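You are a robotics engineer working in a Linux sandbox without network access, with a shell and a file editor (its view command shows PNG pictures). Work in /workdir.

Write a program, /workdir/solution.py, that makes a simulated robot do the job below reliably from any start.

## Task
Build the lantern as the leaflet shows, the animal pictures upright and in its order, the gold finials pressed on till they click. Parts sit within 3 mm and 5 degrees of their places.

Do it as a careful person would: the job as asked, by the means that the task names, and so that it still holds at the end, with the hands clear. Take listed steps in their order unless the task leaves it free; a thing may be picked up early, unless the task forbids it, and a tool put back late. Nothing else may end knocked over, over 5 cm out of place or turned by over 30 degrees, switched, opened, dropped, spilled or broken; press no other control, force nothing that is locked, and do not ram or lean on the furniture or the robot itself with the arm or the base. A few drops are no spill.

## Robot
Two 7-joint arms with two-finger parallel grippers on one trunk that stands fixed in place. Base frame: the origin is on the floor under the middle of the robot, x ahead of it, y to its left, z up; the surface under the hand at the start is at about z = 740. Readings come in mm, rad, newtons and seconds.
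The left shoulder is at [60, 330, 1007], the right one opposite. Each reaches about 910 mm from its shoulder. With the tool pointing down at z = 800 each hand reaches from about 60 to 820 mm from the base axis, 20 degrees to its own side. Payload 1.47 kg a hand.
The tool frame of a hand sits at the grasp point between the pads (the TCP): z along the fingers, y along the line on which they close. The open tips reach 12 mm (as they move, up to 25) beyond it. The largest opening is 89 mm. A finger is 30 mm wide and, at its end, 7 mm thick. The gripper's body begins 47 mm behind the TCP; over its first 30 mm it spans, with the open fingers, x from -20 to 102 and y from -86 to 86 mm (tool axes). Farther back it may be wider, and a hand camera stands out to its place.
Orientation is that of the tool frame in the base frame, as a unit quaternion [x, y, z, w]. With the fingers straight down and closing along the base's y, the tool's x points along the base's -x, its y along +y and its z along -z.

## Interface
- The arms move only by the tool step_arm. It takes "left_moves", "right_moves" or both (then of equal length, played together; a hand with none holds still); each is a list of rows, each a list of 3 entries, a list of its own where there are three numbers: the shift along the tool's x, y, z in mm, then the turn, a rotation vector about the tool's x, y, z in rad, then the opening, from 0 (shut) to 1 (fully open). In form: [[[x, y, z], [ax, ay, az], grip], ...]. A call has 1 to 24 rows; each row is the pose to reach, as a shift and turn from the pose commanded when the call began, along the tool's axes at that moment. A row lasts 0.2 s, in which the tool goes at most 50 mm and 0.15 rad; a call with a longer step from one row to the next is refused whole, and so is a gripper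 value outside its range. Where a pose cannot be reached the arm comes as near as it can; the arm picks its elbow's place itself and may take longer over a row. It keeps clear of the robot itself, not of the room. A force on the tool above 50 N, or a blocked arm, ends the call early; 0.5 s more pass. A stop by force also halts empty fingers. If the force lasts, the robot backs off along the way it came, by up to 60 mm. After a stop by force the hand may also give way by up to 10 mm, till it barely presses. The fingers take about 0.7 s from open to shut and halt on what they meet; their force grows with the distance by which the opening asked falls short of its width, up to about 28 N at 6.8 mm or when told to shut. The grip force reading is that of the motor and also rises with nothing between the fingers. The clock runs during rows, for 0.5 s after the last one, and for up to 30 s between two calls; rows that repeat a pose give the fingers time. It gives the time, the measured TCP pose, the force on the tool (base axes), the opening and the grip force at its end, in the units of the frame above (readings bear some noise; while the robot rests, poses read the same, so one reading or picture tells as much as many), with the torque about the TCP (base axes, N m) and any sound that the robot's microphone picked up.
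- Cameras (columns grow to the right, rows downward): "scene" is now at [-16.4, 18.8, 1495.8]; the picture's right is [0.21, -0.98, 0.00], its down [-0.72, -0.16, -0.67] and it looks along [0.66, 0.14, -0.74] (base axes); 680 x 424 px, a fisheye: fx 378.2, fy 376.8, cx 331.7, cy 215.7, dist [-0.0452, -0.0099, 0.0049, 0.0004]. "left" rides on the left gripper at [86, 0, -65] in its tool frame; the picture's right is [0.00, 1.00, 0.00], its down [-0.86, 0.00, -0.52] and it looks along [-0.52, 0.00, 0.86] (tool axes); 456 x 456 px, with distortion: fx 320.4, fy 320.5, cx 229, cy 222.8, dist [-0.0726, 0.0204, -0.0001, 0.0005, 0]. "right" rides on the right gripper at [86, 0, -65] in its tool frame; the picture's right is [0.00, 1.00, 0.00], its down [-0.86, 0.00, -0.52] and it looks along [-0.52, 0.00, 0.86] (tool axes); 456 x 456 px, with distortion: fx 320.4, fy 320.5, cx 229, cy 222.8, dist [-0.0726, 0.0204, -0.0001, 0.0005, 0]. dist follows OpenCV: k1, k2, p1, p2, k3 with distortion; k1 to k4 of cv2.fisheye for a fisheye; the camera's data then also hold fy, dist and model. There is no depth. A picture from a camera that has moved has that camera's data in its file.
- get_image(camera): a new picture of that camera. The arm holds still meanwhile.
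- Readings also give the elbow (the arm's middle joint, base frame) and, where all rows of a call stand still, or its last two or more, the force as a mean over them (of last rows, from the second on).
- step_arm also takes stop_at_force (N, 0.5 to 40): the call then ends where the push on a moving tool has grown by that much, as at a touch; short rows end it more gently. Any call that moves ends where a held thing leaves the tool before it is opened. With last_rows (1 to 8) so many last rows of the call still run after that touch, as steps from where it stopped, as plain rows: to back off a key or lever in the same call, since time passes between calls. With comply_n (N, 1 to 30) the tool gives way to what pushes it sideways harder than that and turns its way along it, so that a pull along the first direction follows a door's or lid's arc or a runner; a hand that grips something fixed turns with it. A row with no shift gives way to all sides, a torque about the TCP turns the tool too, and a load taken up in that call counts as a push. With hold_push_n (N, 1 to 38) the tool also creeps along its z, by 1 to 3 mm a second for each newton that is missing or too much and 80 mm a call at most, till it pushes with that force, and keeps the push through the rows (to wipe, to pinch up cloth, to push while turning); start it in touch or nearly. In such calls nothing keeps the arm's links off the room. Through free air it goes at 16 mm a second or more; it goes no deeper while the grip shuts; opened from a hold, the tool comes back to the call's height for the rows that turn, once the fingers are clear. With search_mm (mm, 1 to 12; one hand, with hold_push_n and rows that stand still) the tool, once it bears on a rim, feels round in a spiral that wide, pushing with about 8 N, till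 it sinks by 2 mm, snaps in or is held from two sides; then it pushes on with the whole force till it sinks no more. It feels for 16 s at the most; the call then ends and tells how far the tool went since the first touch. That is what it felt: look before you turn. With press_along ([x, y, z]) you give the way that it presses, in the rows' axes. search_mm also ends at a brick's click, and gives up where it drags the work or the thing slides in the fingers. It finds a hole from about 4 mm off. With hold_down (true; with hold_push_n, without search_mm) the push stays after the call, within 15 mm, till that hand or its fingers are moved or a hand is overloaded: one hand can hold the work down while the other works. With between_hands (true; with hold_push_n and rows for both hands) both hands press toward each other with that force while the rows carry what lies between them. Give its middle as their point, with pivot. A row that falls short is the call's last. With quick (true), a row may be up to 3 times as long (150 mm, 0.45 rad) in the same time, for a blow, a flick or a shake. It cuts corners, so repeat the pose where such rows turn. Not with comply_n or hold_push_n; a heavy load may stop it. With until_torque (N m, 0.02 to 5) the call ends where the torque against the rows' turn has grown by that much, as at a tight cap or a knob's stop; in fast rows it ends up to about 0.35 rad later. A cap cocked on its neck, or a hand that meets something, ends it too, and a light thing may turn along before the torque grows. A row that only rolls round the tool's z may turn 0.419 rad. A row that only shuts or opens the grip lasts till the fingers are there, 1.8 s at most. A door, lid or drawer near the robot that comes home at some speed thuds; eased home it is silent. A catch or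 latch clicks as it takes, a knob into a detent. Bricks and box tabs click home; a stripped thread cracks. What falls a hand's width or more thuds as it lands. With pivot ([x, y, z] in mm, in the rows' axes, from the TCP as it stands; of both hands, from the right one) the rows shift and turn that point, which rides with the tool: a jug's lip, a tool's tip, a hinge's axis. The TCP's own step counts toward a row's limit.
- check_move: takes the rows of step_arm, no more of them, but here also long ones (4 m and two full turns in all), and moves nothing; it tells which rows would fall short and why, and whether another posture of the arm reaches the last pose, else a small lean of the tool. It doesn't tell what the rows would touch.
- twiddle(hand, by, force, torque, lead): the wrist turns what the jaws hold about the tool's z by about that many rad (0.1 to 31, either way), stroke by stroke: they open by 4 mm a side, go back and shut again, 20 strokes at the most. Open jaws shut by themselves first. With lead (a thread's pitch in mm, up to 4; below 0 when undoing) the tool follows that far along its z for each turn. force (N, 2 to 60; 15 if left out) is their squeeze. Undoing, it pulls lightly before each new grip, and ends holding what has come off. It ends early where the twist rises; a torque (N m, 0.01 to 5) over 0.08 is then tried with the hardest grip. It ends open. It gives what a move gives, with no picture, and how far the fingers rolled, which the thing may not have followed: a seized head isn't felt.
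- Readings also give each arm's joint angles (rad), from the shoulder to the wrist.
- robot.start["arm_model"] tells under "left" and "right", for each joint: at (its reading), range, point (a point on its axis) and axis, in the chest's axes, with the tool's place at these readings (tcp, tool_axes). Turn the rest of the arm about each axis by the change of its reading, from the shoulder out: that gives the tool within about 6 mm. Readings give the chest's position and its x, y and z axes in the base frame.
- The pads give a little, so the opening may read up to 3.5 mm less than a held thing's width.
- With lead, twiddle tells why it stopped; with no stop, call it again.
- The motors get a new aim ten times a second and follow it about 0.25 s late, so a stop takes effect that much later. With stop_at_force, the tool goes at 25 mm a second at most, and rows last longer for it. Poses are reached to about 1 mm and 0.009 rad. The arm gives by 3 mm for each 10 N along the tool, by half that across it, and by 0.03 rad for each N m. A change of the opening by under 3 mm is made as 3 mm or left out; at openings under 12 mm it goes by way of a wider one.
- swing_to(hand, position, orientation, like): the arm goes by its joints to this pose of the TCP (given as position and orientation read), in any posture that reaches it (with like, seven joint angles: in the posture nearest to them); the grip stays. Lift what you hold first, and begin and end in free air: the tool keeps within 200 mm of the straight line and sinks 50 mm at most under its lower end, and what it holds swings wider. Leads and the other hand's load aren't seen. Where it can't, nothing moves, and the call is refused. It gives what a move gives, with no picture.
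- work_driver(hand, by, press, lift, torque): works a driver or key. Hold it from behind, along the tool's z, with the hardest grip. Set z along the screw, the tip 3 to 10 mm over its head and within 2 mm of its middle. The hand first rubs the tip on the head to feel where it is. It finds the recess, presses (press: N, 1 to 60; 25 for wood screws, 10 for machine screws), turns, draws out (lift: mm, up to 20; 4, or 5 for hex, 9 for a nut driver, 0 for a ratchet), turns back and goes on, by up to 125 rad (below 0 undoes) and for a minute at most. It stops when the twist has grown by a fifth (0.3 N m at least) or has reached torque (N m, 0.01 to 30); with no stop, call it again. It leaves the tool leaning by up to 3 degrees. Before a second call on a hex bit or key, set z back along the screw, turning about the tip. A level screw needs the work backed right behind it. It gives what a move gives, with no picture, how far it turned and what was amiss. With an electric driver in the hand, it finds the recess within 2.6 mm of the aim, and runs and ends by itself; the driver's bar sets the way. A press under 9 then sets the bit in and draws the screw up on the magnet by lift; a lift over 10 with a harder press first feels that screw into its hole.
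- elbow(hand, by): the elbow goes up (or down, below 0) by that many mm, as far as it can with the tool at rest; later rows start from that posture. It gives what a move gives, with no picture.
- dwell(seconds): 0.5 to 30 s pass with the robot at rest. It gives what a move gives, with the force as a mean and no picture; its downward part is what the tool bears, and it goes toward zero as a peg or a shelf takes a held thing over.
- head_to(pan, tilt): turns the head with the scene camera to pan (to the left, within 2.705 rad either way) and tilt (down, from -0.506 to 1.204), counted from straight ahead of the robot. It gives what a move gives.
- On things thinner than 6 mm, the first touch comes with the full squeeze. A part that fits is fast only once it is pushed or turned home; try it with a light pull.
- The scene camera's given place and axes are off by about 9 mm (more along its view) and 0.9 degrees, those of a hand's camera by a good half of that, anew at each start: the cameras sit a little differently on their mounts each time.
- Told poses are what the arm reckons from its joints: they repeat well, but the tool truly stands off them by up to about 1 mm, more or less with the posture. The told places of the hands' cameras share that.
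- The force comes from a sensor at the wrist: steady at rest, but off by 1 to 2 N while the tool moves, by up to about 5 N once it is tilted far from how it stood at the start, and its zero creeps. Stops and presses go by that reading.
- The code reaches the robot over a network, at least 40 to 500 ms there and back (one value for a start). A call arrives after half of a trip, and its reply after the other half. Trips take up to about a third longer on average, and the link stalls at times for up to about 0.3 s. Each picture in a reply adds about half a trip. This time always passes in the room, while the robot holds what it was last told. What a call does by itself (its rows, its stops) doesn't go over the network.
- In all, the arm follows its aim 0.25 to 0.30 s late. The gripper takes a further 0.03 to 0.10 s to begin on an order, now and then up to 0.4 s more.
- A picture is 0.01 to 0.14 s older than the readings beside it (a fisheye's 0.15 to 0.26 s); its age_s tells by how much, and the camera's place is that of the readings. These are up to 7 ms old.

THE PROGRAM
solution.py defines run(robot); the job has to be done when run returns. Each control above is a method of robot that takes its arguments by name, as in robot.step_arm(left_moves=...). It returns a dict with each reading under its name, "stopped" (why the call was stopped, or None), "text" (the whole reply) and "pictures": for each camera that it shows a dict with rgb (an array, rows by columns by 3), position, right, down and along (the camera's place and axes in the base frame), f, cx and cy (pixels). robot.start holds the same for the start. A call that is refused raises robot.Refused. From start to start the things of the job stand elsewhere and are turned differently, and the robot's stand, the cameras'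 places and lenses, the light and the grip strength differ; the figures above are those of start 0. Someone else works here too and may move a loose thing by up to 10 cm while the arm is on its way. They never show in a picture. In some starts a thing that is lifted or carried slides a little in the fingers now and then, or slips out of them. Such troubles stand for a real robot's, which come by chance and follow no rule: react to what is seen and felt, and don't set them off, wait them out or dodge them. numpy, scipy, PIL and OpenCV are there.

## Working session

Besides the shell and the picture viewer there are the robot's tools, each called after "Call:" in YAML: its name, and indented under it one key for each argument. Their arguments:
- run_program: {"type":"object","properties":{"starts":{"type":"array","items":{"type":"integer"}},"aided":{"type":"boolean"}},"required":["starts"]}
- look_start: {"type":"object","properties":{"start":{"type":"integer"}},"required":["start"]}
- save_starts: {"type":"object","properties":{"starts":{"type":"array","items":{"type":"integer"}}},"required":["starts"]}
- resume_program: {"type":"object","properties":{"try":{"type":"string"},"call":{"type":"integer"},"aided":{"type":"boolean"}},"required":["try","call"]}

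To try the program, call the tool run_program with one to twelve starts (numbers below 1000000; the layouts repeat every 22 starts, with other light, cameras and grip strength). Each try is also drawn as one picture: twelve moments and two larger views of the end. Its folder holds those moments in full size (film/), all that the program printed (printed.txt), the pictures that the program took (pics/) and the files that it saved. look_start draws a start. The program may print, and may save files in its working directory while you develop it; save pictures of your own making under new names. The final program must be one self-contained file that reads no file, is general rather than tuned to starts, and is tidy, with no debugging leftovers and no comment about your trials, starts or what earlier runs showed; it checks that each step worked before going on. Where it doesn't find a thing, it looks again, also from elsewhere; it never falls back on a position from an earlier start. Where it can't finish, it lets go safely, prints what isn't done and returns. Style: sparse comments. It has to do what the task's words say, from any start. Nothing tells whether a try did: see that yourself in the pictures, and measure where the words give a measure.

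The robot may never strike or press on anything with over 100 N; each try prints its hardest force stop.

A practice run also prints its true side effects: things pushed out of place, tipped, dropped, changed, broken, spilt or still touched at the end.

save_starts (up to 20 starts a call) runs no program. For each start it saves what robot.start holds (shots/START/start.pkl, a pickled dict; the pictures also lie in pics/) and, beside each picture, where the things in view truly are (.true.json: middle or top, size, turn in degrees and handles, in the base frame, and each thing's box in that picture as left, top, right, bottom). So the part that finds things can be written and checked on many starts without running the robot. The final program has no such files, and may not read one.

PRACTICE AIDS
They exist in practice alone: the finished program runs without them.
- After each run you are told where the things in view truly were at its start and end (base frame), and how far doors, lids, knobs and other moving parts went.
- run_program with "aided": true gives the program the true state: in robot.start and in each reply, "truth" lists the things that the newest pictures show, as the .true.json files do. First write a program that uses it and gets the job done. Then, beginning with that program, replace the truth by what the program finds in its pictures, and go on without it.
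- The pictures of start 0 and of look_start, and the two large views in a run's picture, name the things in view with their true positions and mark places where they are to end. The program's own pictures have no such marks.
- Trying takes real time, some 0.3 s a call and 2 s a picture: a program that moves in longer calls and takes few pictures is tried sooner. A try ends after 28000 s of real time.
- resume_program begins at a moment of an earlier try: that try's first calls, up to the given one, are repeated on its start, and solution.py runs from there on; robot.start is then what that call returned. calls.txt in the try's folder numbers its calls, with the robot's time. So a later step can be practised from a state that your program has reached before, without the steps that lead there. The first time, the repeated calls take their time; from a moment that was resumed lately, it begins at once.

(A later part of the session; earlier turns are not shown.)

```bash
cd /workdir && cat stage/e_world.py stage/f_plan.py
```

```text
# ---------------------------------------------------------------- what stands where

class Thing:
    def __init__(self, shape, T, strayed):
        self.shape, self.T, self.home, self.strayed = shape, T, T, strayed
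        self.failed = []

    @property
    def middle(self):
        return apply(self.T, self.shape.middle)


def distinct(shape, found):
    """Of the (score, pose) pairs, the best at each place."""
    kept = []
    for score, T in sorted(found, key=lambda f: -f[0]):
        if all(norm(apply(T, shape.middle) - apply(other, shape.middle)) > 20 for _, other in kept):
            kept.append((score, T))
    return kept


class World:
    def __init__(self):
        self.things = []
        self.low, self.high = vec(150, -700), vec(1150, 900)

    def add(self, shape, T, strayed=False):
        self.things.append(Thing(shape, T, strayed))
        return self.things[-1]

    def others(self, *without):
        return [(t.shape, t.T) for t in self.things if t not in without]

    def groups(self, *without):
        return [(shape.blocks, T) for shape, T in self.others(*without)]

    def on_table(self, points, margin=0.0):
        return ((points[:, :2] > self.low + margin) & (points[:, :2] < self.high - margin)).all(1)

    def find_table(self, view):
        grid = np.stack(np.meshgrid(np.arange(100, 1300, 4.0), np.arange(-900, 1100, 4.0), [TABLE]), -1)[:, :, 0]
        uv = np.float32(view.project(grid).reshape(grid.shape[:2] + (2,)))
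        tones = cv2.blur(cv2.remap(view.tones, uv, None, cv2.INTER_LINEAR, borderValue=(1, 1, 1)), (3, 3))
        wood = (np.abs(tones[..., 0] + tones[..., 1]) < 0.19) & (tones[..., 2] > -0.7)
        _, labels = cv2.connectedComponents(cv2.morphologyEx(np.uint8(wood), cv2.MORPH_OPEN, np.ones((7, 7))))
        top = labels == 1 + np.argmax(np.bincount(labels.ravel(), minlength=2)[1:])
        x, y = (np.ma.array(grid[..., k], mask=~top) for k in (0, 1))
        self.low = vec(np.percentile(x.min(1).compressed(), 35), np.percentile(y.min(0).compressed(), 30))
        self.high = vec(np.percentile(x.max(1).compressed(), 90), np.percentile(y.max(0).compressed(), 70))

    def fit(self, views, shape, starts, frame, sigma, reach, without=(), close=False):
        """The best fit, and its pose, from starts that may be off by sigma along and about the axes of a frame."""
        views = [v for v in views if v.inside(v.project(apply(starts[0], shape.middle)), -60)[0]] or views
        sights = [Sight(v, shape, self.others(*without), close) for v in views]
        found = []
        for start in starts:
            def moved(x):
                return frame @ nudge(x) @ inv(frame) @ start

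            fit = Fit(sights, lambda x: [inv(v.T) @ moved(x) for v in views], sigma, reach)
            found.append((fit, moved(fit.x)))
        return max(found, key=lambda f: f[0].score)

    def slide(self, views, shape, T, reach, without=()):
        """Fit a thing's place and turn on its level."""
        return self.fit(views, shape, [T], pose(apply(T, shape.middle)), (10, 10, 0, 0, 0, 0.2), reach, without)

    def find(self, views, shape, rests, count=1, near=None, leads=None):
        """(score, pose) for up to `count` things of that shape which aren't known yet, the clearest first."""
        groups = self.groups()
        taken = Boxes(groups)

        def allowed(points):
            free = self.on_table(points)
            for base in (t for t in self.things if t.shape is BASE):
                free &= np.abs(apply(inv(base.T), points)[:, :2]).max(1) > 78
            return free & (near is None or np.hypot(*(points - near[0]).T[:2]) < near[1])

        searches = [Search(view, shape, rests, groups) for view in views]
        hints = []
        for search in searches[:leads]:
            for _, T in distinct(shape, search.candidates(allowed))[:count + 5]:
                contrast, share = np.array([s.correlate(T, 3)[:2] for s in searches]).T
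                hints.append((contrast @ share / (share.sum() + 0.1), T))
        rated = []
        for contrast, T in distinct(shape, hints)[:count + 4]:
            fit, T = self.slide(views, shape, T, 6 * max(s.shrink for s in searches))
            middle = apply(T, [shape.middle])
            if contrast > 0.1 and allowed(middle)[0] and taken.gaps(middle).min() > 6:
                rated.append((contrast * fit.score, T))
        return [found for found in distinct(shape, rated)[:count] if found[0] > 0.05]

    def find_strays(self, views, kind, count, near=None):
        """Add up to `count` parts, however they have come to rest."""
        found = [f for rests in kind.rests for f in self.find(views, kind.shape, rests, count, near)]
        found = [T for score, T in distinct(kind.shape, found)[:count] if not near or score > 0.1]
        # Only its flame tells which way round a lying candle is.
        if kind.shape is CANDLE and found and tilt_of(found[0]) > 1:
            found = [max((found[0], end_for_end(found[0], CANDLE.middle)),
                         key=lambda T: sum(view.shade('gold', apply(T, FLAME)) for view in views))]
        return [self.add(kind.shape, T, True) for T in found]

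    def survey(self, views):
        """Add what stands around the base, the large things first so that they explain their pictures."""
        def place(shape, rests, count=1, leads=None):
            return [self.add(shape, T) for _, T in self.find(views, shape, rests, count, leads=leads)]

        place(LEAFLET, [level((0, 0, TABLE), rad(a)) @ turn(rad(31) * EY) for a in range(-15, 16, 5)], leads=1)
        for shape in (CARTON, PAD):
            place(shape, standing(0, np.pi, 12), leads=1)
        for _, T in self.find(views, POST_ROW, standing(9, np.pi, 24), leads=4):
            self.add(RACK, shift(z=TABLE - T[2, 3]) @ T)
            for k in (-1.5, -0.5, 0.5, 1.5):
                self.add(POST, T @ shift(k * POST_SPACING))
        panes = [pane for name in ('dog', 'bear', 'cat', 'rabbit') for pane in place(PANES[name], standing(6, np.pi, 12))]
        for a, b in combinations(panes, 2):
            if abs(norm(a.middle - b.middle) - PANE_SPACING) < 15:
                self.add(STAND, level(np.r_[(a.middle + b.middle)[:2] / 2, TABLE], heading(a.middle - b.middle)))
        for frame in place(FRAME, standing(16, np.pi / 2, 6)):
            self.add(REST, shift(z=TABLE - frame.T[2, 3]) @ frame.T)
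        for name, count in (('roof', 1), ('candle', 1), ('rail', 4), ('finial', 4)):
            place(KINDS[name].shape, KINDS[name].rests[0], count)


# ---------------------------------------------------------------- planning

HOVER = 75.0
LOOK = 25.0


class Hold:
    """An arm with one grip on a part that is, or counts as being, at the pose T."""

    def __init__(self, cost, arm, grip, T):
        self.cost, self.arm, self.grip, self.T = cost, arm, grip, T

    @property
    def tool(self):
        return self.T @ self.grip


class Room:
    """What the arms have to keep clear of just now, and the ways that this leaves them."""

    def __init__(self, world, arms, groups):
        # A wall runs past the table's right edge, and past the elbow where that stands over its shoulder.
        side = min(world.low[1] - 35, arms[1].chain.shoulder[1] - 135)
        wall = block((-500, 1500), (side - 200, side), (0, 2500))
        self.world, self.arms, self.groups = world, arms, groups
        self.boxes = Boxes(groups + [([wall], np.eye(4))])

    def gaps(self, arm, q, points, radii, enough):
        """Distances of the points on the hand, and of the arm, from the things; and of all from the table."""
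        T, joints, _ = arm.chain.forward(q)
        points = apply(T, points)
        limbs = np.array([joints[3], (joints[3] + joints[4]) / 2, joints[4], joints[6]])
        thick = vec(122, 90, 70, 55)
        return (np.r_[self.boxes.gaps(points, radii, enough), self.boxes.gaps(limbs, thick, enough)],
                min((points[:, 2] - radii).min(), (limbs[:, 2] - thick).min()) - TABLE)

    def stance(self, arm, T, gap, rise):
        """The cost of coming down to the tool pose T from `rise` above it."""
        points, radii = hand_points(gap, 6)
        if (apply(T, points)[:, 2] - radii).min() < TABLE + 0.7:
            return np.inf
        q, cost = arm.chain.posture(raised(T, rise)), 0.0
        for height in (rise, rise / 2, 15, 0):
            q = None if q is None else arm.chain.solve(raised(T, height), q)
            if q is None or abs(q[6]) > arm.chain.high[6] - 0.1:
                return np.inf
            gaps = self.gaps(arm, q, points, radii, 12)[0]
            if gaps.min() < 0.3:
                return np.inf
            cost = max(cost, (above(10 - gaps) ** 2).sum() / 25 + 6 * above(0.85 - q[3]))
        return cost

    def hold(self, kind, arm, grip, T, rise=None):
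        """The best way to take a part at T or, coming from `rise` above, to put it there."""
        gap, best = kind.release if rise else kind.opening, Hold(np.inf, arm, grip, T)
        for (cost, askew), S in product(kind.askew[:1] if rise else kind.askew, kind.turns):
            if cost < best.cost:
                there = T @ askew @ S
                lift = TABLE + 1.2 - apply(there @ grip, hand_points(gap, 6)[0])[:, 2].min()
                there = raised(there, lift) if 0 < lift < (2 if rise else 6 * bool(cost)) else there
                cost += self.stance(arm, there @ grip, gap, rise or HOVER)
                best = Hold(cost, arm, grip, there) if cost < best.cost else best
        return best

    def holds(self, kind, T, rise=None, failed=()):
        """All the workable holds at T, the cheapest first."""
        found = []
        for (cost, grip), arm in product(kind.grips, self.arms):
            found.append(self.hold(kind, arm, grip, T, rise))
            found[-1].cost += cost / 2 + sum(0.7 + 2 * (h.grip is grip) for h in failed if h.arm is arm)
        return sorted((h for h in found if h.cost < np.inf), key=lambda h: h.cost)

    def match(self, kind, holds, T, rise=None, bound=np.inf):
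        """The cheapest of the holds that also works at T: the cost of both, that hold and the one at T."""
        best = bound, None, None
        for hold in holds:
            if hold.cost < best[0]:
                other = self.hold(kind, hold.arm, hold.grip, T, rise)
                if hold.cost + other.cost < best[0]:
                    best = hold.cost + other.cost, hold, other
        return best

    def spots(self, kind):
        """Poses in which a part can be set down on the table for a while, those between the arms first."""
        grid = np.array([(x, y, TABLE + 10) for x in np.arange(90, 400, 50) + self.world.low[0]
                         for y in np.arange(self.world.low[1] + 200, self.world.high[1] - 200, 50)])
        grid = grid[self.boxes.distances(grid).min(0) > norm(kind.shape.points.max(0)[:2]) + 45]
        grid = grid[np.argsort(np.hypot(grid[:, 0] - 400, grid[:, 1]))[:12]]
        return [[shift(x, y) @ rest for rest in kind.rests[0]] for x, y, _ in grid]

    def relay(self, kind, takes, puts):
        """The cost and the four holds for going by way of the table."""
        best = np.inf, None
        for n, poses in enumerate(self.spots(kind)):
            if best[0] < takes[0].cost + puts[0].cost + 2 + 2 * n:
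                break
            for T in poses:
                second, put, again = self.match(kind, puts[:4], T, None, best[0] - takes[0].cost)
                if put:
                    first, take, down = self.match(kind, takes[:4], T, HOVER, best[0] - second)
                    best = (first + second, [take, down, again, put]) if take else best
        return best

    def passing(self, kind, giver, receiver):
        """The two holds for passing a part from one hand's grip to the other's."""
        yaw = np.pi / 2 * np.sign(giver.arm.chain.shoulder[1]) - heading(apply(giver.grip, -200 * EZ))
        options = []
        for x in (400, 460):
            T = level((x, 0, TABLE + 180), yaw)
            give = Hold(self.stance(giver.arm, T @ giver.grip, kind.opening, 20), giver.arm, giver.grip, T)
            beside = Room(self.world, self.arms, self.groups + [(hand_blocks(kind.release), give.tool)])
            options.append([give, beside.hold(kind, receiver.arm, receiver.grip, T)])
        return min(options, key=lambda pair: pair[0].cost + pair[1].cost)

    def handover(self, kind, takes, puts):
        """The cost and the holds for passing a pane, taken by its end, to the other hand and maybe back."""
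        best = np.inf, None
        for take, put in product(takes, puts):
            if take.cost + put.cost < best[0] and take.grip[0, 3] > 25:
                helper = [Hold(0.0, arm, END_GRIP, None) for arm in self.arms if arm not in (take.arm, put.arm)]
                hands = [take, *helper, put]
                holds = [take, *(h for a, b in zip(hands, hands[1:]) for h in self.passing(kind, a, b)), put]
                cost = sum(h.cost for h in holds) + 4 * len(helper)
                best = (cost, holds) if cost < best[0] else best
        return best

    def vantage(self, arm, point, distance, lean=0.0, side=0.0, spin=0.0):
        """A tool pose from which the camera looks at the point; `side` and `spin` count from straight outward."""
        out = point - arm.chain.shoulder
        side += heading(out)
        for back, more in sorted(product((0, 12, 25, 40), range(-120, 121, 30)), key=lambda c: c[0] + abs(c[1]) / 2):
            R = rot(lean * cross(EZ, vec(np.cos(side), np.sin(side), 0)) + rad(back) * unit(cross(out, EZ)))
            camera = pose(point, R) @ from_above((0, 0, 0), heading(out) + spin + rad(more)) @ turn(np.pi / 2 * EZ)
            T = camera @ shift(z=-distance) @ inv(MOUNT)
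            q = arm.chain.posture(T)
            if q is not None and q[3] > 0.75 and self.gaps(arm, q, *hand_points(89, 20), 40)[0].min() > 20:
                return T
        return None

    def lifts(self, arm, T, q):
        """Straight ways up from T, or back along the tool: for each its end and the postures on it."""
        inward = unit((arm.chain.shoulder - pos(T)) * (1, 1, 0))
        found = [(T, [q])]
        for height in (60, 130, 200):
            for way in (EZ, EZ + 0.3 * inward, EZ + 0.6 * inward, EZ - T[:3, 2]):
                top, postures = shift(*(height / way[2] * way)) @ T, [q]
                for S in between(T, top, 20) if arm.chain.posture(top) is not None else ():
                    postures.append(None if postures[-1] is None else arm.chain.solve(S, postures[-1]))
                if len(postures) > 1 and postures[-1] is not None:
                    found.append((top, postures))
        return found

    def route(self, arm, goal, load):
        """A way to the goal: the pose to rise to, the postures to swing through and the pose to sink from."""
        points, radii = hand_points(round(arm.opening), 20)
        points, radii = np.vstack([points, load]), np.r_[radii, np.zeros(len(load))]

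        def clearance(postures):
            return min(min(gaps.min(), table) for gaps, table in (self.gaps(arm, q, points, radii, 30) for q in postures))

        def ends(T, q):
            """The roomiest lift to each height, and how much tighter it is than T itself."""
            here, best = min(clearance([q]), 10), {}
            for top, postures in self.lifts(arm, T, q):
                height, room = round(top[2, 3] - T[2, 3]), clearance(postures)
                if room > min(here, 2) - 1 and above(here - room) < best.get(height, (np.inf,))[0] - 1:
                    best[height] = above(here - room), top, postures[-1]
            return here, best

        last = arm.chain.posture(goal)
        if last is None:
            raise Trouble('out of reach for the %s arm' % arm.name)
        (start, ups), (end, downs) = ends(arm.aim, arm.q), ends(goal, last)
        hubs = [arm.chain.posture(from_above(arm.chain.shoulder + (ahead, -inward * arm.chain.shoulder[1], 130), 0))
                for ahead, inward in ((370, 0.3), (470, 0))]
        best = -np.inf, None
        for hub, (up, down) in product([None] + hubs, sorted(product(ups, downs), key=sum)):
            (loss, A, first), (more, B, _) = ups[up], downs[down]
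            postures = [first, arm.chain.posture(B)]
            if hub is not None:
                postures.insert(1, np.r_[hub[:6], (first[6] + postures[1][6]) / 2])
            room = clearance(np.vstack([np.linspace(a, b, 2 + int(np.abs(a - b).max() / 0.05))
                                        for a, b in zip(postures, postures[1:])]))
            if room > min(start, end, 7) - 1 and room - 2 * max(loss, more) > best[0] + 1:
                best = room - 2 * max(loss, more), (A, postures, B)
            if best[0] > 20:
                break
        if best[1] is None:
            raise Trouble('no free way for the %s arm' % arm.name)
        return best[1]


def plan(world, arms, kind, parts, places):
    """Which of the parts to bring to one of the places, and the holds on its way: two for each carry."""
    rooms = {part: Room(world, arms, world.groups(part)) for part in parts}
    takes = ({arm.part: [Hold(0.0, arm, arm.grip, arm.part.T)] for arm in arms if arm.part} or
             {part: rooms[part].holds(kind, part.T, failed=part.failed) for part in parts})
    parts = sorted((p for p in takes if takes[p]), key=lambda p: takes[p][0].cost)
    best, rise = (np.inf, None), max(kind.entry + LOOK, HOVER)
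    for part, T in product(parts, places):
        cost, take, put = rooms[part].match(kind, takes[part], T, rise, best[0])
        best = (cost, (part, [take, put])) if take else best
    if best[0] > (30 if kind.shape in (POST, FRAME) else 7):
        for part, T in product(parts, places):
            puts = rooms[part].holds(kind, T, rise)
            by_way = rooms[part].handover if kind.thin else rooms[part].relay
            cost, holds = by_way(kind, takes[part], puts) if puts else (np.inf, None)
            if holds:
                best = min(best, (cost + 4, (part, holds)), key=lambda option: option[0])
                break
    if best[1] is None:
        raise Trouble('no grip reaches it')
    return best[1]
```

```bash
cd /workdir && sed -n 1,300p stage/g_job.py
```

```text
# ---------------------------------------------------------------- looking and getting about

PARKS = {'left': from_above((260, 540, 1100), rad(45)), 'right': from_above((400, -330, 1100), 0)}
OVERVIEW = {'left': ((-200, 450), (60, 420), (100, 90), (-200, 70)), 'right': ((-190, -350), (70, -330))}
WRIST = block(55, 55, (-330, -190))


class Worker:
    def __init__(self, robot):
        self.bot, self.world = Bot(robot), World()
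        self.cameras = {name: Camera() for name in ('scene', 'left', 'right')}
        self.unexplored = [([block(2000, 2000, (0, 170))], shift(z=TABLE))]
        self.base, self.built = None, {}

    def look(self, arm=None):
        """A view from an arm's camera or, without one, from the head."""
        name = arm.name if arm else 'scene'
        self.bot.call('dwell', seconds=0.5)
        picture = self.bot.call('get_image', camera=name)['pictures'][name]
        axes = np.column_stack([picture[key] for key in ('right', 'down', 'along')])
        told = arm.at @ MOUNT if arm else pose(picture['position'], rot(rotvec(axes)))
        hands = [(finger_blocks(a.gap + 2.8 * bool(a.part)) + BODY * (a is not arm), a.at) for a in self.bot.arms]
        return View(picture, told, self.cameras[name], hands)

    def room(self, arm, *without):
        other = self.bot.other(arm)
        return Room(self.world, self.bot.arms, self.world.groups(arm.part, *without) + self.unexplored +
                    [(hand_blocks(other.gap) + [WRIST], other.at)])

    def go(self, arm, goal):
        distance, bend = apart(arm.aim, goal)
        if distance > 10 or bend > 0.06:
            load = apply(arm.part.T, skin(arm.part.shape.blocks, 12)) if arm.part else np.zeros((0, 3))
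            A, postures, B = self.room(arm).route(arm, goal, apply(inv(arm.at), np.vstack([load, load - 18 * EZ])))
            if A is not arm.aim:
                arm.move(A, within=5)
            steps = [q for a, b in zip(postures, postures[1:])
                     for q in np.linspace(a, b, 2 + int(np.abs(a - b)[:6].max() / 0.9))[1:]]
            for q in steps[:-1]:
                arm.swing(arm.chain.forward(q)[0], q)
            arm.swing(B, steps[-1])
        if apart(arm.aim, goal)[0] > 2:
            arm.move(goal)

    def park(self, arm):
        self.go(arm, PARKS[arm.name])

    def travel(self, arm, goal):
        other = self.bot.other(arm)
        if not other.part:
            self.park(other)
        self.go(arm, goal)

    def views_of(self, arm, *aims):
        """Views from those of the vantages that the arm can get to."""
        views = []
        for aim in aims:
            T = self.room(arm).vantage(arm, *aim)
            try:
                if T is not None:
                    self.travel(arm, T)
                    views.append(self.look(arm))
            except Lost:
                raise
            except Trouble as trouble:
                print('skipped a view:', trouble)
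        return views

    def overview(self, arm):
        middle = (self.world.low + self.world.high) / 2
        return self.views_of(arm, *[(np.r_[middle + spot, TABLE], 450) for spot in OVERVIEW[arm.name]])

    def scene(self):
        for arm in self.bot.arms:
            self.park(arm)
        return self.look()

    def calibrate(self, arm, views):
        """Find how the camera sits on the hand, from the open fingertips and from the base seen from all round."""
        middle, ring = pos(self.base.T) + DECK * EZ, rad(vec(0, 72, 144, -144, -72))
        views = views + self.views_of(arm, *[(middle + 45 * vec(np.sin(a), np.cos(a), 0), 320, rad(20), a, spin)
                                             for a, spin in zip(ring, rad(vec(0, 70, 130, -130, -70)))])
        camera, sigma = self.cameras[arm.name], (5, 5, 8, 0.008, 0.008, 0.008)
        tips = [Sight(view, OPEN_TIPS) for view in views[-4:]]
        for sight in tips:
            sight.screens = Boxes([(KNUCKLES, sight.view.told @ inv(MOUNT))])

        def mounted(x):
            camera.fix = nudge(x)
            return [inv(MOUNT @ camera.fix)] * len(tips)

        first = max((Fit(tips, mounted, sigma, reach, vec(0, 0, z)) for z, reach in product((-8, 0, 8), (15, 30))),
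                    key=lambda fit: fit.score).x
        mounted(first)
        views = [v for v in views if v.inside(v.project(middle), 20)[0]]
        starts = [shift(x, y) @ self.base.T for x, y in product((-30, 0, 30), repeat=2)]
        B = self.world.fit(views, BASE, starts, pose(middle), (10, 10, 0, 0, 0, 0.2), 22, [self.base])[1]

        def poses(x):
            base, offsets = B @ level(x[6:9], x[9]), x[10:].reshape(-1, 3)
            return mounted(x) + [inv(shift(*off) @ view.T) @ base for view, off in zip(views, offsets)]

        for reach in (15, 7, 5):
            fit = Fit(tips + [Sight(view, BASE) for view in views], poses,
                      sigma + (3, 3, 0.6, 0.01) + (0.35,) * 3 * len(views), reach, first)
            first = fit.x
        if len(views) < 3 or fit.score < 0.7:
            raise Trouble('the %s camera does not show the base clearly' % arm.name)
        camera.fix, self.base.T = nudge(fit.x[:6]), B @ level((fit.x[6], fit.x[7], 0), fit.x[9])

    def find_base(self, views):
        for view in views:
            for score, T in self.world.find([view], BASE, standing(0, np.pi / 2, 6)):
                if score > 0.2:
                    return level(pos(T), wrap(yaw_of(T), np.pi / 2))
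        raise Trouble('the base is not to be seen')

    def survey(self):
        self.bot.call('head_to', pan=0.15, tilt=0.85)
        self.world.find_table(self.look())
        views = [self.scene()]
        self.world.find_table(views[0])
        self.world.things, self.base = [], None
        for arm in self.bot.arms:
            arm.jaws(FULL_GAP)
            own = self.overview(arm)
            views += own
            self.base = self.base or self.world.add(BASE, self.find_base(views))
            self.calibrate(arm, own)
        head = views[0]
        head.camera.fix = nudge(Fit([Sight(head, BASE)], lambda x: [inv(head.told @ nudge(x)) @ self.base.T],
                                    (5, 5, 8, 0.012, 0.012, 0.012), 22).x)
        self.world.find_table(head)
        self.world.survey(views)
        self.built, self.unexplored = {self.base: np.eye(4)}, []

    def loose(self, kind):
        return [t for t in self.world.things if t.shape is kind.shape and t not in self.built]

    def free_arm(self, point):
        arm = min((a for a in self.bot.arms if not a.part), key=lambda a: norm(point - a.chain.shoulder))
        arm.jaws(FULL_GAP)
        return arm

    def views_around(self, point):
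        point = np.r_[point[:2], TABLE]
        return self.views_of(self.free_arm(point), (point, 420), (point, 420, rad(20), np.pi / 2))

    def sweep(self):
        """Look all over the table for the parts that aren't known."""
        views = [self.scene()]
        for arm in self.bot.arms:
            if not arm.part:
                arm.jaws(FULL_GAP)
                views += self.overview(arm)
        for kind in KINDS.values():
            missing = len(kind.places) - sum(t.shape is kind.shape for t in self.world.things)
            if missing > 0:
                self.world.find_strays(views, kind, missing)

    def seek(self, kind, part):
        """Look for a part that went astray: first around where it was, then all over the table."""
        self.world.things.remove(part)
        views = self.views_around(part.middle)
        found = views and self.world.find_strays(views, kind, 1, (part.middle, 160))
        if not found:
            self.sweep()
        elif norm(found[0].middle - part.middle) < 20:
            found[0].failed = part.failed

    def fit_lantern(self, views, B, reach):
        """Fit the base and the posts, or the frame once that is on; gives the fit and the pose of the base."""
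        top = [t for t in self.built if t.shape is FRAME]
        self.shift_lantern(B)
        pairs = list(product(views, top or [t for t in self.built if t.shape in (BASE, POST)]))
        fit = Fit([Sight(view, t.shape, self.world.others(t), bool(top)) for view, t in pairs],
                  lambda x: [inv(view.T) @ B @ level(x[:3], x[3]) @ self.built[t] for view, t in pairs],
                  (3, 3, 0.5, 0.015), reach)
        return fit, B @ level(fit.x[:3], fit.x[3])

    def seek_lantern(self):
        views, things = self.views_around(pos(self.base.T)), self.world.things
        mark = next((t for t in self.built if t.shape is FRAME), self.base)
        self.world.things = [t for t in things if t not in self.built]
        try:
            found = self.world.find(views, mark.shape, standing(self.built[mark][2, 3], np.pi / 2, 6), 1, (mark.middle, 130))
        finally:
            self.world.things = things
        starts = [self.base.T] + [level((*pos(T)[:2], TABLE), wrap(yaw_of(T), np.pi / 2)) for _, T in found]
        self.shift_lantern(max((self.fit_lantern(views, B, 15) for B in starts), key=lambda f: f[0].score)[1])

    def shift_lantern(self, B):
        for thing, place in self.built.items():
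            thing.T = raised(B, TABLE - B[2, 3]) @ place

    def sharpen(self, views, part, T):
        """Of the level poses around T, the one at which most of the part's edges show."""
        sights = [Sight(view, part.shape, self.world.others(part), True) for view in views]
        shifts = apply(turn(yaw_of(views[-1].T) * EZ), np.mgrid[-4:4.1:0.4, -8:8.1:0.4, :1].reshape(3, -1).T)
        middle = pose(apply(T, part.shape.middle))
        turned = [middle @ turn(rad(a) * EZ) @ inv(middle) @ T for a in (0, -2, 2)]
        shown = np.array([sum(sight.evidence(S, shifts) for sight in sights) for S in turned])
        a, k = np.unravel_index(np.argmax(shown), shown.shape)
        return shift(*shifts[k]) @ turned[a]

    def refine(self, views, part, starts, frame, sigma, reach=22):
        """A rough fit and then a close one; gives how well the part shows, and its pose."""
        rough, T = self.world.fit(views, part.shape, starts, frame, sigma, reach, [part])
        fit, T = self.world.fit(views, part.shape, [self.sharpen(views, part, T)], frame, np.array(sigma) / 3, 3,
                                [part], True)
        return fit.score * (fit.count >= 20 and rough.score > 0.25), T

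    def locate(self, kind, part, views):
        """Measure a loose part, or one in the other hand, from close by."""
        T, middle = part.T, pose(part.middle)
        if any(arm.part is part for arm in self.bot.arms):
            sigma = (2, 1.5, 3, 0.01, 0.06 if kind.thin or kind.shape is CANDLE else 0.01, 0.015)
            score, T = max((self.refine(views, part, [raised(T, -z) for z in np.arange(0, 15, step)],
                                        T @ shift(*kind.shape.middle), sigma, reach)
                            for step, reach in ((7, 22), (4, 10))), key=lambda found: found[0])
        else:
            if kind.thin:
                score, T = self.refine(views, part, [T], T, (3, 4, 0.2, 0.06, 0, 0.1))
                T = level(pos(T), yaw_of(T))
            else:
                other_way = [end_for_end(T, kind.shape.middle)] * int(T[2, 0] > 0.7 and kind.shape is not CANDLE)
                score, T = self.refine(views, part, [T] + other_way, middle, (6, 6, 0.2, 0, 0, 0.15))
            if part.strayed:
                others = [self.refine(views, part, [T], middle, (8, 8, 8, 0.12, 0.12, 0.15))]
                for rests in kind.rests if kind.shape in (FINIAL, RAIL) else ():
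                    starts = [centred(rest, kind.shape, part.middle) for rest in rests]
                    others.append(self.refine(views, part, starts, middle, (6, 6, 0.2, 0, 0, 0.15)))
                others = [o for o in others if apply(o[1], kind.shape.points)[:, 2].min() > TABLE - 3]
                score, T = max([(score, T)] + others, key=lambda o: o[0] + 0.18 * (o[1] is T))
        if score < (0.52 if kind.thin else 0.4):
            raise Lost(part)
        return T

    def has_slid(self, arm, height, ledge):
        """Whether a held part that bears at that height has slid down in the fingers and is in, not on the ledge."""
        part, ahead = arm.part, unit(cross(arm.at[:3, 1], EZ))
        sight = Sight(self.look(arm), part.shape, self.world.others(part), True)
        along, down = np.mgrid[-2.5:2.6:0.25, -2:2.1:0.25].reshape(2, -1, 1)
        inside, caught = (sight.evidence(part.T, along * ahead - (down + slide) * EZ, 0).max()
                          for slide in (height, above(height - ledge - 1)))
        return inside > 1.1 * caught

    def measure_lantern(self, view):
        """The pose of the base as this view and its arm have it."""
        fit, B = self.fit_lantern([view], self.base.T, 10)
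        if fit.score < 0.35:
            raise Lost(self.base)
        ahead = unit(view.T[:3, 2] * (1, 1, 0))
        depth = (pos(B) - pos(self.base.T)) @ ahead
        # A low camera tells the frame's distance poorly.
        if any(t.shape is FRAME for t in self.built) and view.T[2, 2] > -0.7 and abs(depth) < 3.5:
            B = shift(*(-depth * ahead)) @ B
        self.shift_lantern(B)
        return B

    def shows(self, part, view):
        """Whether the view shows a built-in part at its place."""
        middle = shift(*part.shape.middle)
        goal = self.measure_lantern(view) @ self.built[part]
        fit, T = self.world.fit([view], part.shape, [goal], goal @ middle, (1, 1, 1, 0.015, 0.015, 0.02), 5, [part], True)
        distance, bend = apart(T @ middle, goal @ middle)
        return fit.score > 0.5 and distance < 2.5 and bend < 0.06


# ---------------------------------------------------------------- building

# A thin edge or a point gets a few mm in between the shut fingertips; if they sink lower than this, nothing is there.
MISSING = -6.5


class Guess:
    """Where an opening may truly lie, counted from its measured place, after the tries that missed it."""

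    spots = np.mgrid[-5:5.1:0.25, -5:5.1:0.25].reshape(2, -1).T

    def __init__(self):
        self.chance = (1 + self.spots ** 2 @ (0.14, 0.22)) ** -3

    def fits(self, offsets, play=1.0):
        return np.exp(-(((self.spots - offsets[..., None, :]) / play) ** 4).sum(-1))

    def best(self):
        return self.spots[np.argmax(self.fits(self.spots) @ self.chance)]

    def missed(self, offset, end):
        """`end` is 1 or -1 where the part bore on that end of its x axis, else 0."""
        self.chance *= 1 - 0.9 * self.fits(offset)
        if end:
            self.chance *= np.where(end * (offset - self.spots)[:, 0] > 0.6, 1, 0.1)

    def met_chamfer(self, offset, met):
        near = self.fits(offset, 2.5)
        self.chance *= 0.15 + (near if met else 1 - near)
```

```bash
cd /workdir && sed -n 301,600p stage/g_job.py; cat stage/x_dev.py
```

```text
class Builder(Worker):
    def take(self, kind, part, hold, planned):
        """Take the part, which the hold expects to be at the pose `planned`."""
        arm, giver, relative = hold.arm, self.bot.other(hold.arm), inv(planned) @ hold.T
        part.failed.append(hold)
        hover, views = raised(part.T @ relative @ hold.grip, HOVER), []
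        inward = np.sign(hover[:3, 1] @ (arm.chain.shoulder - pos(hover)))
        # One view from above shows neither the face of a pane nor how a stray part leans.
        for aside in (45 * inward, 0) if kind.thin or part.strayed else (0,):
            self.travel(arm, hover @ shift(y=aside))
            arm.jaws(kind.opening)
            views.append(self.look(arm))
        T = self.locate(kind, part, views)
        distance, bend = apart(part.T @ relative @ hold.grip, T @ relative @ hold.grip)
        tool = T @ relative @ hold.grip
        if giver.part is not part:
            part.T = part.home = T
            if distance > 15 or bend > 0.25 or self.room(arm, part).stance(arm, tool, kind.opening, HOVER) == np.inf:
                raise Remeasured('it lies otherwise than it seemed')
        arm.move(raised(tool, HOVER - 12), step=6)
        if arm.feel(tool, 5, 5):
            arm.withdraw(60 * EZ)
            raise Trouble('the fingers met something on their way down')
        arm.jaws(0)
        wedged = tilt_of(relative) > 0.1 and 1.5 < arm.gap - kind.width < 8
        if abs(arm.gap - kind.width) > 1.5 + kind.width / 15 and not wedged:
            arm.jaws(kind.opening)
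            arm.withdraw(HOVER * EZ)
            raise Trouble('the fingers missed it')
        if giver.part is part:
            giver.let_go(kind.opening)
            giver.withdraw(-HOVER * giver.at[:3, 2])
        gripped = T if wedged else T @ relative
        gripped = raised(gripped, (apply(T, kind.shape.middle) - apply(gripped, kind.shape.middle))[2])
        off = inv(tool) @ arm.at
        arm.part, arm.width, part.failed, part.strayed = part, arm.gap, [], False
        arm.grip = inv(gripped) @ tool @ pose(pos(off) * (1, 0, 1), rot(rotvec(off[:3, :3]) * EY))
        arm.withdraw(HOVER * EZ)
        if wedged:
            self.put_aside(kind, arm, self.room(arm).spots(kind))
            raise Trouble('it had to be fetched out to get a straight grip')

    def lower(self, arm, goal, height, force):
        """Bring the held part down on its goal from a height till it bears; gives how far above the goal it is."""
        tool = goal @ arm.grip
        start = raised(arm.at, above(tool[2, 3] + height + 9 - arm.at[2, 3]))
        arm.send([start] + between(start, raised(tool, height + 9), 8) + [raised(tool, height + h) for h in (7, 5)])
        arm.feel(raised(tool, -10), force, 2.5 if height > 70 else 1.3)
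        return arm.part.T[2, 3] - goal[2, 3]

    def bearing_end(self, arm):
        """Lean a little on a part that has caught: 1 or -1 for the end of its x axis that bears, else 0."""
        force, moment = arm.force, arm.moment
        arm.feel(raised(arm.aim, -4), 15, 2)
        push = max(arm.force[2] - force[2], 2)
        point = pos(arm.at) + 1000 * cross(EZ, arm.moment - moment) / push
        end = apply(inv(arm.part.T), point)[0]
        return np.sign(end) * (abs(end) > 20)

    def feel_in(self, kind, arm, goal, ledge, push):
        """Lower the held part to its goal, trying around it while it catches on the ledge; gives its height."""
        guess, height, looked, flat = Guess(), arm.part.T[2, 3] - goal[2, 3] - 9, np.inf, kind.entry
        for _ in range(20):
            offset = guess.best()
            height = self.lower(arm, goal @ shift(*offset), height, push)
            if kind.shape is POST and height > 0.6 * ledge:
                flat = max(flat, height)
                guess.met_chamfer(offset, height < flat - 0.7)
                if height < flat - 0.7:
                    arm.feel(raised(arm.at, -height - 10), 8, 1.3)
                    height = arm.part.T[2, 3] - goal[2, 3]
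            if height < 0.6 * ledge:
                return height
            if height < kind.may_slide and abs(height - looked) > 3:
                if self.has_slid(arm, height, ledge):
                    return height
                looked = height
            guess.missed(offset, self.bearing_end(arm) if kind.shape is RAIL else 0)
        arm.withdraw(LOOK * EZ)
        raise Trouble('it does not go in')

    def set_down(self, kind, arm, T):
        part = arm.part
        self.travel(arm, raised(T, 45) @ arm.grip)
        self.feel_in(kind, arm, T, 14, 3.5)
        arm.let_go(kind.release)
        part.T = T
        arm.withdraw(HOVER * EZ)

    def put_aside(self, kind, arm, spots):
        """Put the held part down on the first of the spots where that works; a spot is a list of poses."""
        room = self.room(arm)
        for poses in spots[:5]:
            hold = min((room.hold(kind, arm, arm.grip, T, HOVER) for T in poses), key=lambda h: h.cost)
            try:
                if hold.cost < 10:
                    return self.set_down(kind, arm, hold.T)
            except Lost:
                raise
            except Trouble as trouble:
                print('putting it down:', trouble)
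        raise Trouble('there is no place to put it down')

    def seat(self, kind, arm, place):
        """Feel the held part into its place and let go; tells whether it surely went all the way."""
        part = arm.part
        self.travel(arm, raised(self.base.T @ place, kind.entry + LOOK) @ arm.grip)
        goal = self.measure_lantern(self.look(arm)) @ place
        try:
            height = self.feel_in(kind, arm, goal, kind.ledge, kind.push)
            if height > 2.5:
                arm.feel(raised(arm.at, -height - 12), 12, 2.5)
                height = part.T[2, 3] - goal[2, 3]
        except Lost:
            print('it slipped out over its place')
            height = np.inf
        arm.let_go(kind.release)
        self.built[part], part.T = place, self.base.T @ place
        arm.withdraw(HOVER * EZ)
        return abs(height) < 2.5

    def press(self, part, near, forces, clicks):
        """Press on a built-in part with the shut fingertips, harder each time, till there is one more click.

        Gives the arm that did it, and how far the part then stands above its place.
        """
        low, high = max(part.shape.blocks, key=lambda b: b[1, 2])
        top = apply(part.T, np.r_[(low + high)[:2] / 2, high[2]])
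        room, options = Room(self.world, self.bot.arms, self.world.groups(part)), []
        for arm, spin in product(self.bot.arms, rad(np.arange(0, 360, 30))):
            T = from_above(top, heading(top - arm.chain.shoulder) + spin) @ shift(z=-reach_of_tips(0))
            cost = room.stance(arm, T, 0, 50) + abs(np.sin(spin)) - np.cos(spin) / 4 + 2 * (arm is not near)
            options.append((cost, arm, T))
        cost, arm, T = min(options, key=lambda option: option[0])
        if cost == np.inf:
            raise Trouble('the fingertips cannot get at it')
        arm.jaws(0)
        self.travel(arm, raised(T, 40))
        height = 25
        for force in (*forces, 0):
            arm.send([raised(arm.at, 3), raised(T, height + 10), raised(T, height + 7), raised(T, height + 5)])
            arm.feel(raised(T, -9), 3, 2.5)
            height = arm.at[2, 3] - T[2, 3]
            if not force or height < MISSING or self.bot.clicks > clicks:
                break
            arm.feel(raised(arm.at, -50), force, 2)
        arm.withdraw(50 * EZ)
        return arm, height

    def secure(self, kind, part, arm, sure, clicks):
        """Check a part that has been let go at its place, and press it home where that is needed."""
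        if part not in self.built:
            return
        if kind.shape is FINIAL:
            arm, height = self.press(part, arm, (15, 25, 35, 40), clicks)
        elif self.shows(part, self.look(arm)) and sure:
            return
        else:
            arm, height = self.press(part, arm, (10,), self.bot.clicks)
        if MISSING < height < 3.5:
            self.measure_lantern(self.look(arm))
            if kind.shape is FINIAL and self.bot.clicks == clicks:
                print('a finial was pressed as hard as can be, but was not heard to click')
            return
        del self.built[part]
        part.T = raised(part.T, height)
        raise Trouble('it stands too high') if height > 0 else Lost(part)

    def vacant(self, kind):
        taken = [place for part, place in self.built.items() if part.shape is kind.shape]
        return [place for place in kind.places if all(apart(place, other)[0] > 10 for other in taken)]

    def stand_up(self, kind, part):
        """Take a part that lies on its side, turn it upright and pass it to the other hand."""
        toppled, room = TOPPLED[kind.shape], Room(self.world, self.bot.arms, self.world.groups(part))
        takes = ([Hold(0.0, arm, arm.grip, part.T) for arm in self.bot.arms if arm.part] or
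                 room.holds(toppled, part.T, failed=part.failed))
        best = np.inf, None
        for take, (cost, grip) in product(takes, kind.grips):
            if take.cost + cost < best[0]:
                holds = [take, *room.passing(kind, take, Hold(0.0, self.bot.other(take.arm), grip, None))]
                best = min(best, (cost + sum(h.cost for h in holds), holds), key=lambda option: option[0])
        if best[1] is None:
            raise Trouble('no grip can stand it up')
        take, give, again = best[1]
        if not take.arm.part:
            self.take(toppled, part, take, part.T)
        self.travel(give.arm, give.T @ give.arm.grip)
        self.take(kind, part, again, give.T)

    def install(self, kind):
        """Bring one part to a vacant place; gives what `secure` needs to know."""
        if not self.loose(kind):
            self.sweep()
        if not self.loose(kind):
            raise Trouble('it is not to be seen')
        holder = next((arm for arm in self.bot.arms if arm.part), None)
        for part in self.loose(kind) if kind.shape in TOPPLED else ():
            if (holder.part is part and holder.grip[2, 2] > -0.6) if holder else tilt_of(part.T) > 1:
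                self.stand_up(kind, part)
                break
        B = self.base.T
        part, holds = plan(self.world, self.bot.arms, kind, self.loose(kind), [B @ place for place in self.vacant(kind)])
        if not holds[0].arm.part:
            self.take(kind, part, holds[0], part.T)
        for down, again in zip(holds[1::2], holds[2::2]):
            if kind.thin:
                self.travel(down.arm, down.T @ down.arm.grip)
            else:
                self.set_down(kind, down.arm, down.T)
            self.take(kind, part, again, down.T)
        arm, clicks = holds[-1].arm, self.bot.clicks
        return part, arm, self.seat(kind, arm, inv(B) @ holds[-1].T), clicks

    def recover(self, kind, trouble, tries):
        holder = next((arm for arm in self.bot.arms if arm.part), None)
        if isinstance(trouble, Lost) and trouble.part is self.base:
            self.seek_lantern()
        elif isinstance(trouble, Lost) and not holder:
            self.seek(kind, trouble.part)
        elif holder and tries % (4 if kind.shape is POST else 2) == 0:
            self.put_aside(kind, holder, [[holder.part.home]] + ([] if kind.thin else self.room(holder).spots(kind)))
        elif not holder and tries % 3 == 0 and not isinstance(trouble, Remeasured):
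            for part in self.loose(kind):
                self.seek(kind, part)

    def persist(self, name, step, *arguments):
        """Carry out a step with a kind of part, putting right what goes wrong."""
        last = None
        for tries in range(14):
            try:
                if last:
                    self.recover(KINDS[name], last, tries)
                return step(KINDS[name], *arguments)
            except Trouble as trouble:
                print('%s: %s' % (name, trouble))
                last = trouble
        raise last

    def build(self):
        for last in (False, False, True):
            try:
                self.survey()
                break
            except Trouble as trouble:
                print('survey:', trouble)
                if last:
                    raise
        for name, kind in KINDS.items():
            for _ in range(len(kind.places) + 4):
                if self.vacant(kind):
                    self.persist(name, self.secure, *self.persist(name, self.install))
            if self.vacant(kind):
                raise Trouble('the %s does not stay in its place' % name)

    def leave(self):
        """Put down what is still held, take the hands away and tell what isn't done."""
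        for arm in sorted(self.bot.arms, key=lambda a: not a.part):
            try:
                if arm.part:
                    kind = next(k for k in KINDS.values() if k.shape is arm.part.shape)
                    self.put_aside(kind, arm, [[arm.part.home]] + self.room(arm).spots(kind))
                self.park(arm)
            except Trouble as trouble:
                print('%s arm: %s' % (arm.name, trouble))
        undone = ['%d x %s' % (len(self.vacant(kind)), name) for name, kind in KINDS.items() if self.vacant(kind)]
        print('not built in: ' + ', '.join(undone) if undone else 'the lantern is built')


def run(robot):
    builder = Builder(robot)
    try:
        builder.build()
    except Exception as error:
        print('giving up:', error)
    builder.leave()


# ---- development logging
import pickle, time, traceback
np.set_printoptions(precision=1, suppress=True, linewidth=200)
NAMES = {id(k.shape): n for n, k in KINDS.items()}
NAMES.update({id(globals()[n]): n for n in ('BASE', 'LEAFLET', 'CARTON', 'PAD', 'RACK', 'STAND', 'REST', 'POST_ROW')})
DEV = dict(n=0, truth=[], looks=[], t0=time.time(), depth=0, out=None, pics=0)
def P(*a):
    if DEV['out'] is None: DEV['out'] = open('log.txt', 'w')
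    _print(*a, file=DEV['out'], flush=True)
import builtins
_print = builtins.print
def print(*a):
    P('!!', *a); _print(*a)
def wrapm(cls, name):
    def deco(f):
        orig = getattr(cls, name)
        setattr(cls, name, lambda *a, **k: f(orig, *a, **k))
    return deco
def err(shape, T):
    key = NAMES[id(shape)]; m = apply(T, shape.middle)
    c = [t for t in DEV['truth'] if key in t['name'] and 'stand' not in t['name'] and 'rack' not in t['name'] and 'rest' not in t['name']]
    if not c: return ''
    t = min(c, key=lambda t: norm(np.array(t['centre']) - m))
    return 'ERR %s' % (m - t['centre'] + (0, 0, 13 * (key == 'candle')))
class Spy:
    def __init__(s, robot): s.r = robot; s.start = robot.start; s.Refused = robot.Refused
    def __getattr__(s, name):
        def call(**kw):
            DEV['n'] += 1
            try: r = getattr(s.r, name)(**kw)
            except s.Refused as e: P(' REFUSED', name, e); raise
            if name == 'get_image':
                t = r.get('truth'); DEV['truth'] = (t['things'] if isinstance(t, dict) else t) or []; DEV['pic'] = r['pictures'][kw['camera']]
            elif name not in ('dwell', 'head_to') or 'heard' in r['text']:
                h = 'right' if 'right_moves' in kw or kw.get('hand') == 'right' else 'left'
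                rows = kw.get(h + '_moves', [])
                extra = ' | '.join(l for l in r['text'].split('\n') if l and not l.startswith(('left', 'right', 'time_s', 'chest', 'head')))[:200]
                st = r['stopped'] or ''
                P('  ', DEV['n'], name[:5], h[0], len(rows), kw.get('stop_at_force', ''), 't%.0f' % r['time_s'], np.array(r[h + '_position']), 'F', np.array(r[h + '_force']),
                  'g', r[h + '_finger_gap'], 'STOP' if 'force on the tool changed' in st else st, '' if st and 'heard' not in extra else extra)
            return r
        return call
@wrapm(Worker, 'look')
def _(orig, s, arm=None):
    v = orig(s, arm)
    pic = dict(DEV['pic']); pic['rgb'] = cv2.imencode('.png', np.ascontiguousarray(pic['rgb']))[1]
    DEV['looks'].append(dict(n=DEV['n'], cam=arm.name if arm else 'scene', pic=pic, told=v.told, hands=v.hands, camera=dict(v.camera.__dict__), truth=DEV['truth'],
        things=[(NAMES[id(t.shape)], t.T.copy(), s.built.get(t)) for t in s.world.things], table=(s.world.low, s.world.high),
        held=[s.world.things.index(a.part) if a.part else None for a in s.bot.arms], q=[a.q for a in s.bot.arms]))
    P(' look', len(DEV['looks']) - 1, arm.name if arm else 'scene', 'call', DEV['n'])
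    return v
@wrapm(World, 'find')
def _(orig, s, views, shape, *a, **k):
    DEV['depth'] += 1; r = orig(s, views, shape, *a, **k); DEV['depth'] -= 1
    P(' find', NAMES[id(shape)], [('%.2f' % sc, *np.round(pos(T)[:2]).astype(int).tolist()) for sc, T in r])
    return r
@wrapm(World, 'fit')
def _(orig, s, views, shape, starts, *a, **k):
    f, T = orig(s, views, shape, starts, *a, **k)
    if not DEV['depth']:
        import sys
        D = inv(starts[0]) @ T
        P(' FIT', sys._getframe(2).f_code.co_name, NAMES[id(shape)], '%.2f %d' % (f.score, f.count), 'moved', apply(T, shape.middle) - apply(starts[0], shape.middle),
          'deg', np.degrees(rotvec(D[:3, :3])), 'swell %.2f' % f.swell, err(shape, T))
    return f, T
_Fit = Fit
class Fit(_Fit):
    def __init__(s, *a, **k):
        _Fit.__init__(s, *a, **k); DEV['fit'] = s
@wrapm(Worker, 'measure_lantern')
def _(orig, s, view, *a):
    try: return orig(s, view, *a)
    finally:
        f = DEV['fit']; P(' LANTERN %.2f %d' % (f.score, f.count), f.x[:3], '%.2f deg' % np.degrees(f.x[3]), 'swell %.2f' % f.swell, '->', pos(s.base.T)[:2], '%.2f' % np.degrees(yaw_of(s.base.T)))
@wrapm(Worker, 'has_slid')
def _(orig, s, arm, height, ledge):
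    DEV['ev'] = []; r = orig(s, arm, height, ledge); P(' SLID', r, np.array(DEV['ev']), err(arm.part.shape, arm.part.T)); return r
@wrapm(Sight, 'evidence')
def _(orig, s, *a):
    r = orig(s, *a); DEV.setdefault('ev', []).append(r.max()); return r
@wrapm(Worker, 'calibrate')
def _(orig, s, arm, views):
    try: return orig(s, arm, views)
    finally:
        f = DEV['fit']; P(' CAL', arm.name, '%.2f %d' % (f.score, f.count), f.x[:3], np.degrees(f.x[3:6]).round(2).tolist(), 'spread', f.spread[:3].round(2).tolist(), np.degrees(f.spread[3:6]).round(2).tolist(),
          'base', pos(s.base.T)[:2], 'z %.2f yaw %.2f swell %.2f' % (f.x[8], np.degrees(yaw_of(s.base.T)), f.swell))
@wrapm(World, 'find_table')
def _(orig, s, v):
    orig(s, v); P(' table', s.low, s.high)
@wrapm(Builder, 'lower')
def _(orig, s, arm, goal, height, force, *a):
    r = orig(s, arm, goal, height, force, *a); P(' LOWER', NAMES[id(arm.part.shape)], 'from %.0f short %.1f' % (height, r), 'off', pos(arm.part.T)[:2] - pos(goal)[:2]); return r
@wrapm(Builder, 'bearing_end')
def _(orig, s, arm):
    m = arm.moment; r = orig(s, arm); P(' END', r, (arm.moment - m).round(2).tolist()); return r
@wrapm(Guess, 'missed')
def _(orig, s, offset, end):
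    orig(s, offset, end); P(' MISSED', offset, 'next', s.best())
@wrapm(Builder, 'press')
def _(orig, s, part, *a):
    c = s.bot.clicks; r = orig(s, part, *a); P(' PRESS', NAMES[id(part.shape)], r[0].name, 'height %.1f clicks' % r[1], s.bot.clicks - c); return r
@wrapm(Builder, 'shows')
def _(orig, s, part, *a):
    r = orig(s, part, *a)
    if not r: P(' NOT SHOWN')
    return r
_plan = plan
def plan(world, arms, kind, parts, places):
    t = time.time(); part, holds = _plan(world, arms, kind, parts, places)
    P('PLAN', NAMES[id(kind.shape)], pos(part.T)[:2].round(), '->', pos(holds[-1].T)[:2].round(), ['%s%d:%.1f' % (h.arm.name[0], ([g[1] is h.grip for g in kind.grips] + [True]).index(True), h.cost) for h in holds],
      '%.0fs' % (time.time() - t), 'call', DEV['n'], 'real %.0f' % (time.time() - DEV['t0']))
    return part, holds
@wrapm(Builder, 'build')
def _(orig, s):
    try: return orig(s)
    except Trouble: raise
    except Exception: P(traceback.format_exc()); _print('EXCEPTION'); raise
@wrapm(Builder, 'stand_up')
def _(orig, s, kind, part):
    P('!! stand up', NAMES[id(kind.shape)], part.middle); return orig(s, kind, part)
_run = run
def run(robot):
    DEV.update(n=0, truth=[], looks=[], t0=time.time(), depth=0, out=None)
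    try: _run(Spy(robot))
    except Exception: P(traceback.format_exc()); _print('EXCEPTION')
    finally:
        P('END real %.0f calls %d' % (time.time() - DEV['t0'], DEV['n'])); pickle.dump(DEV['looks'], open('looks.pkl', 'wb'))
```

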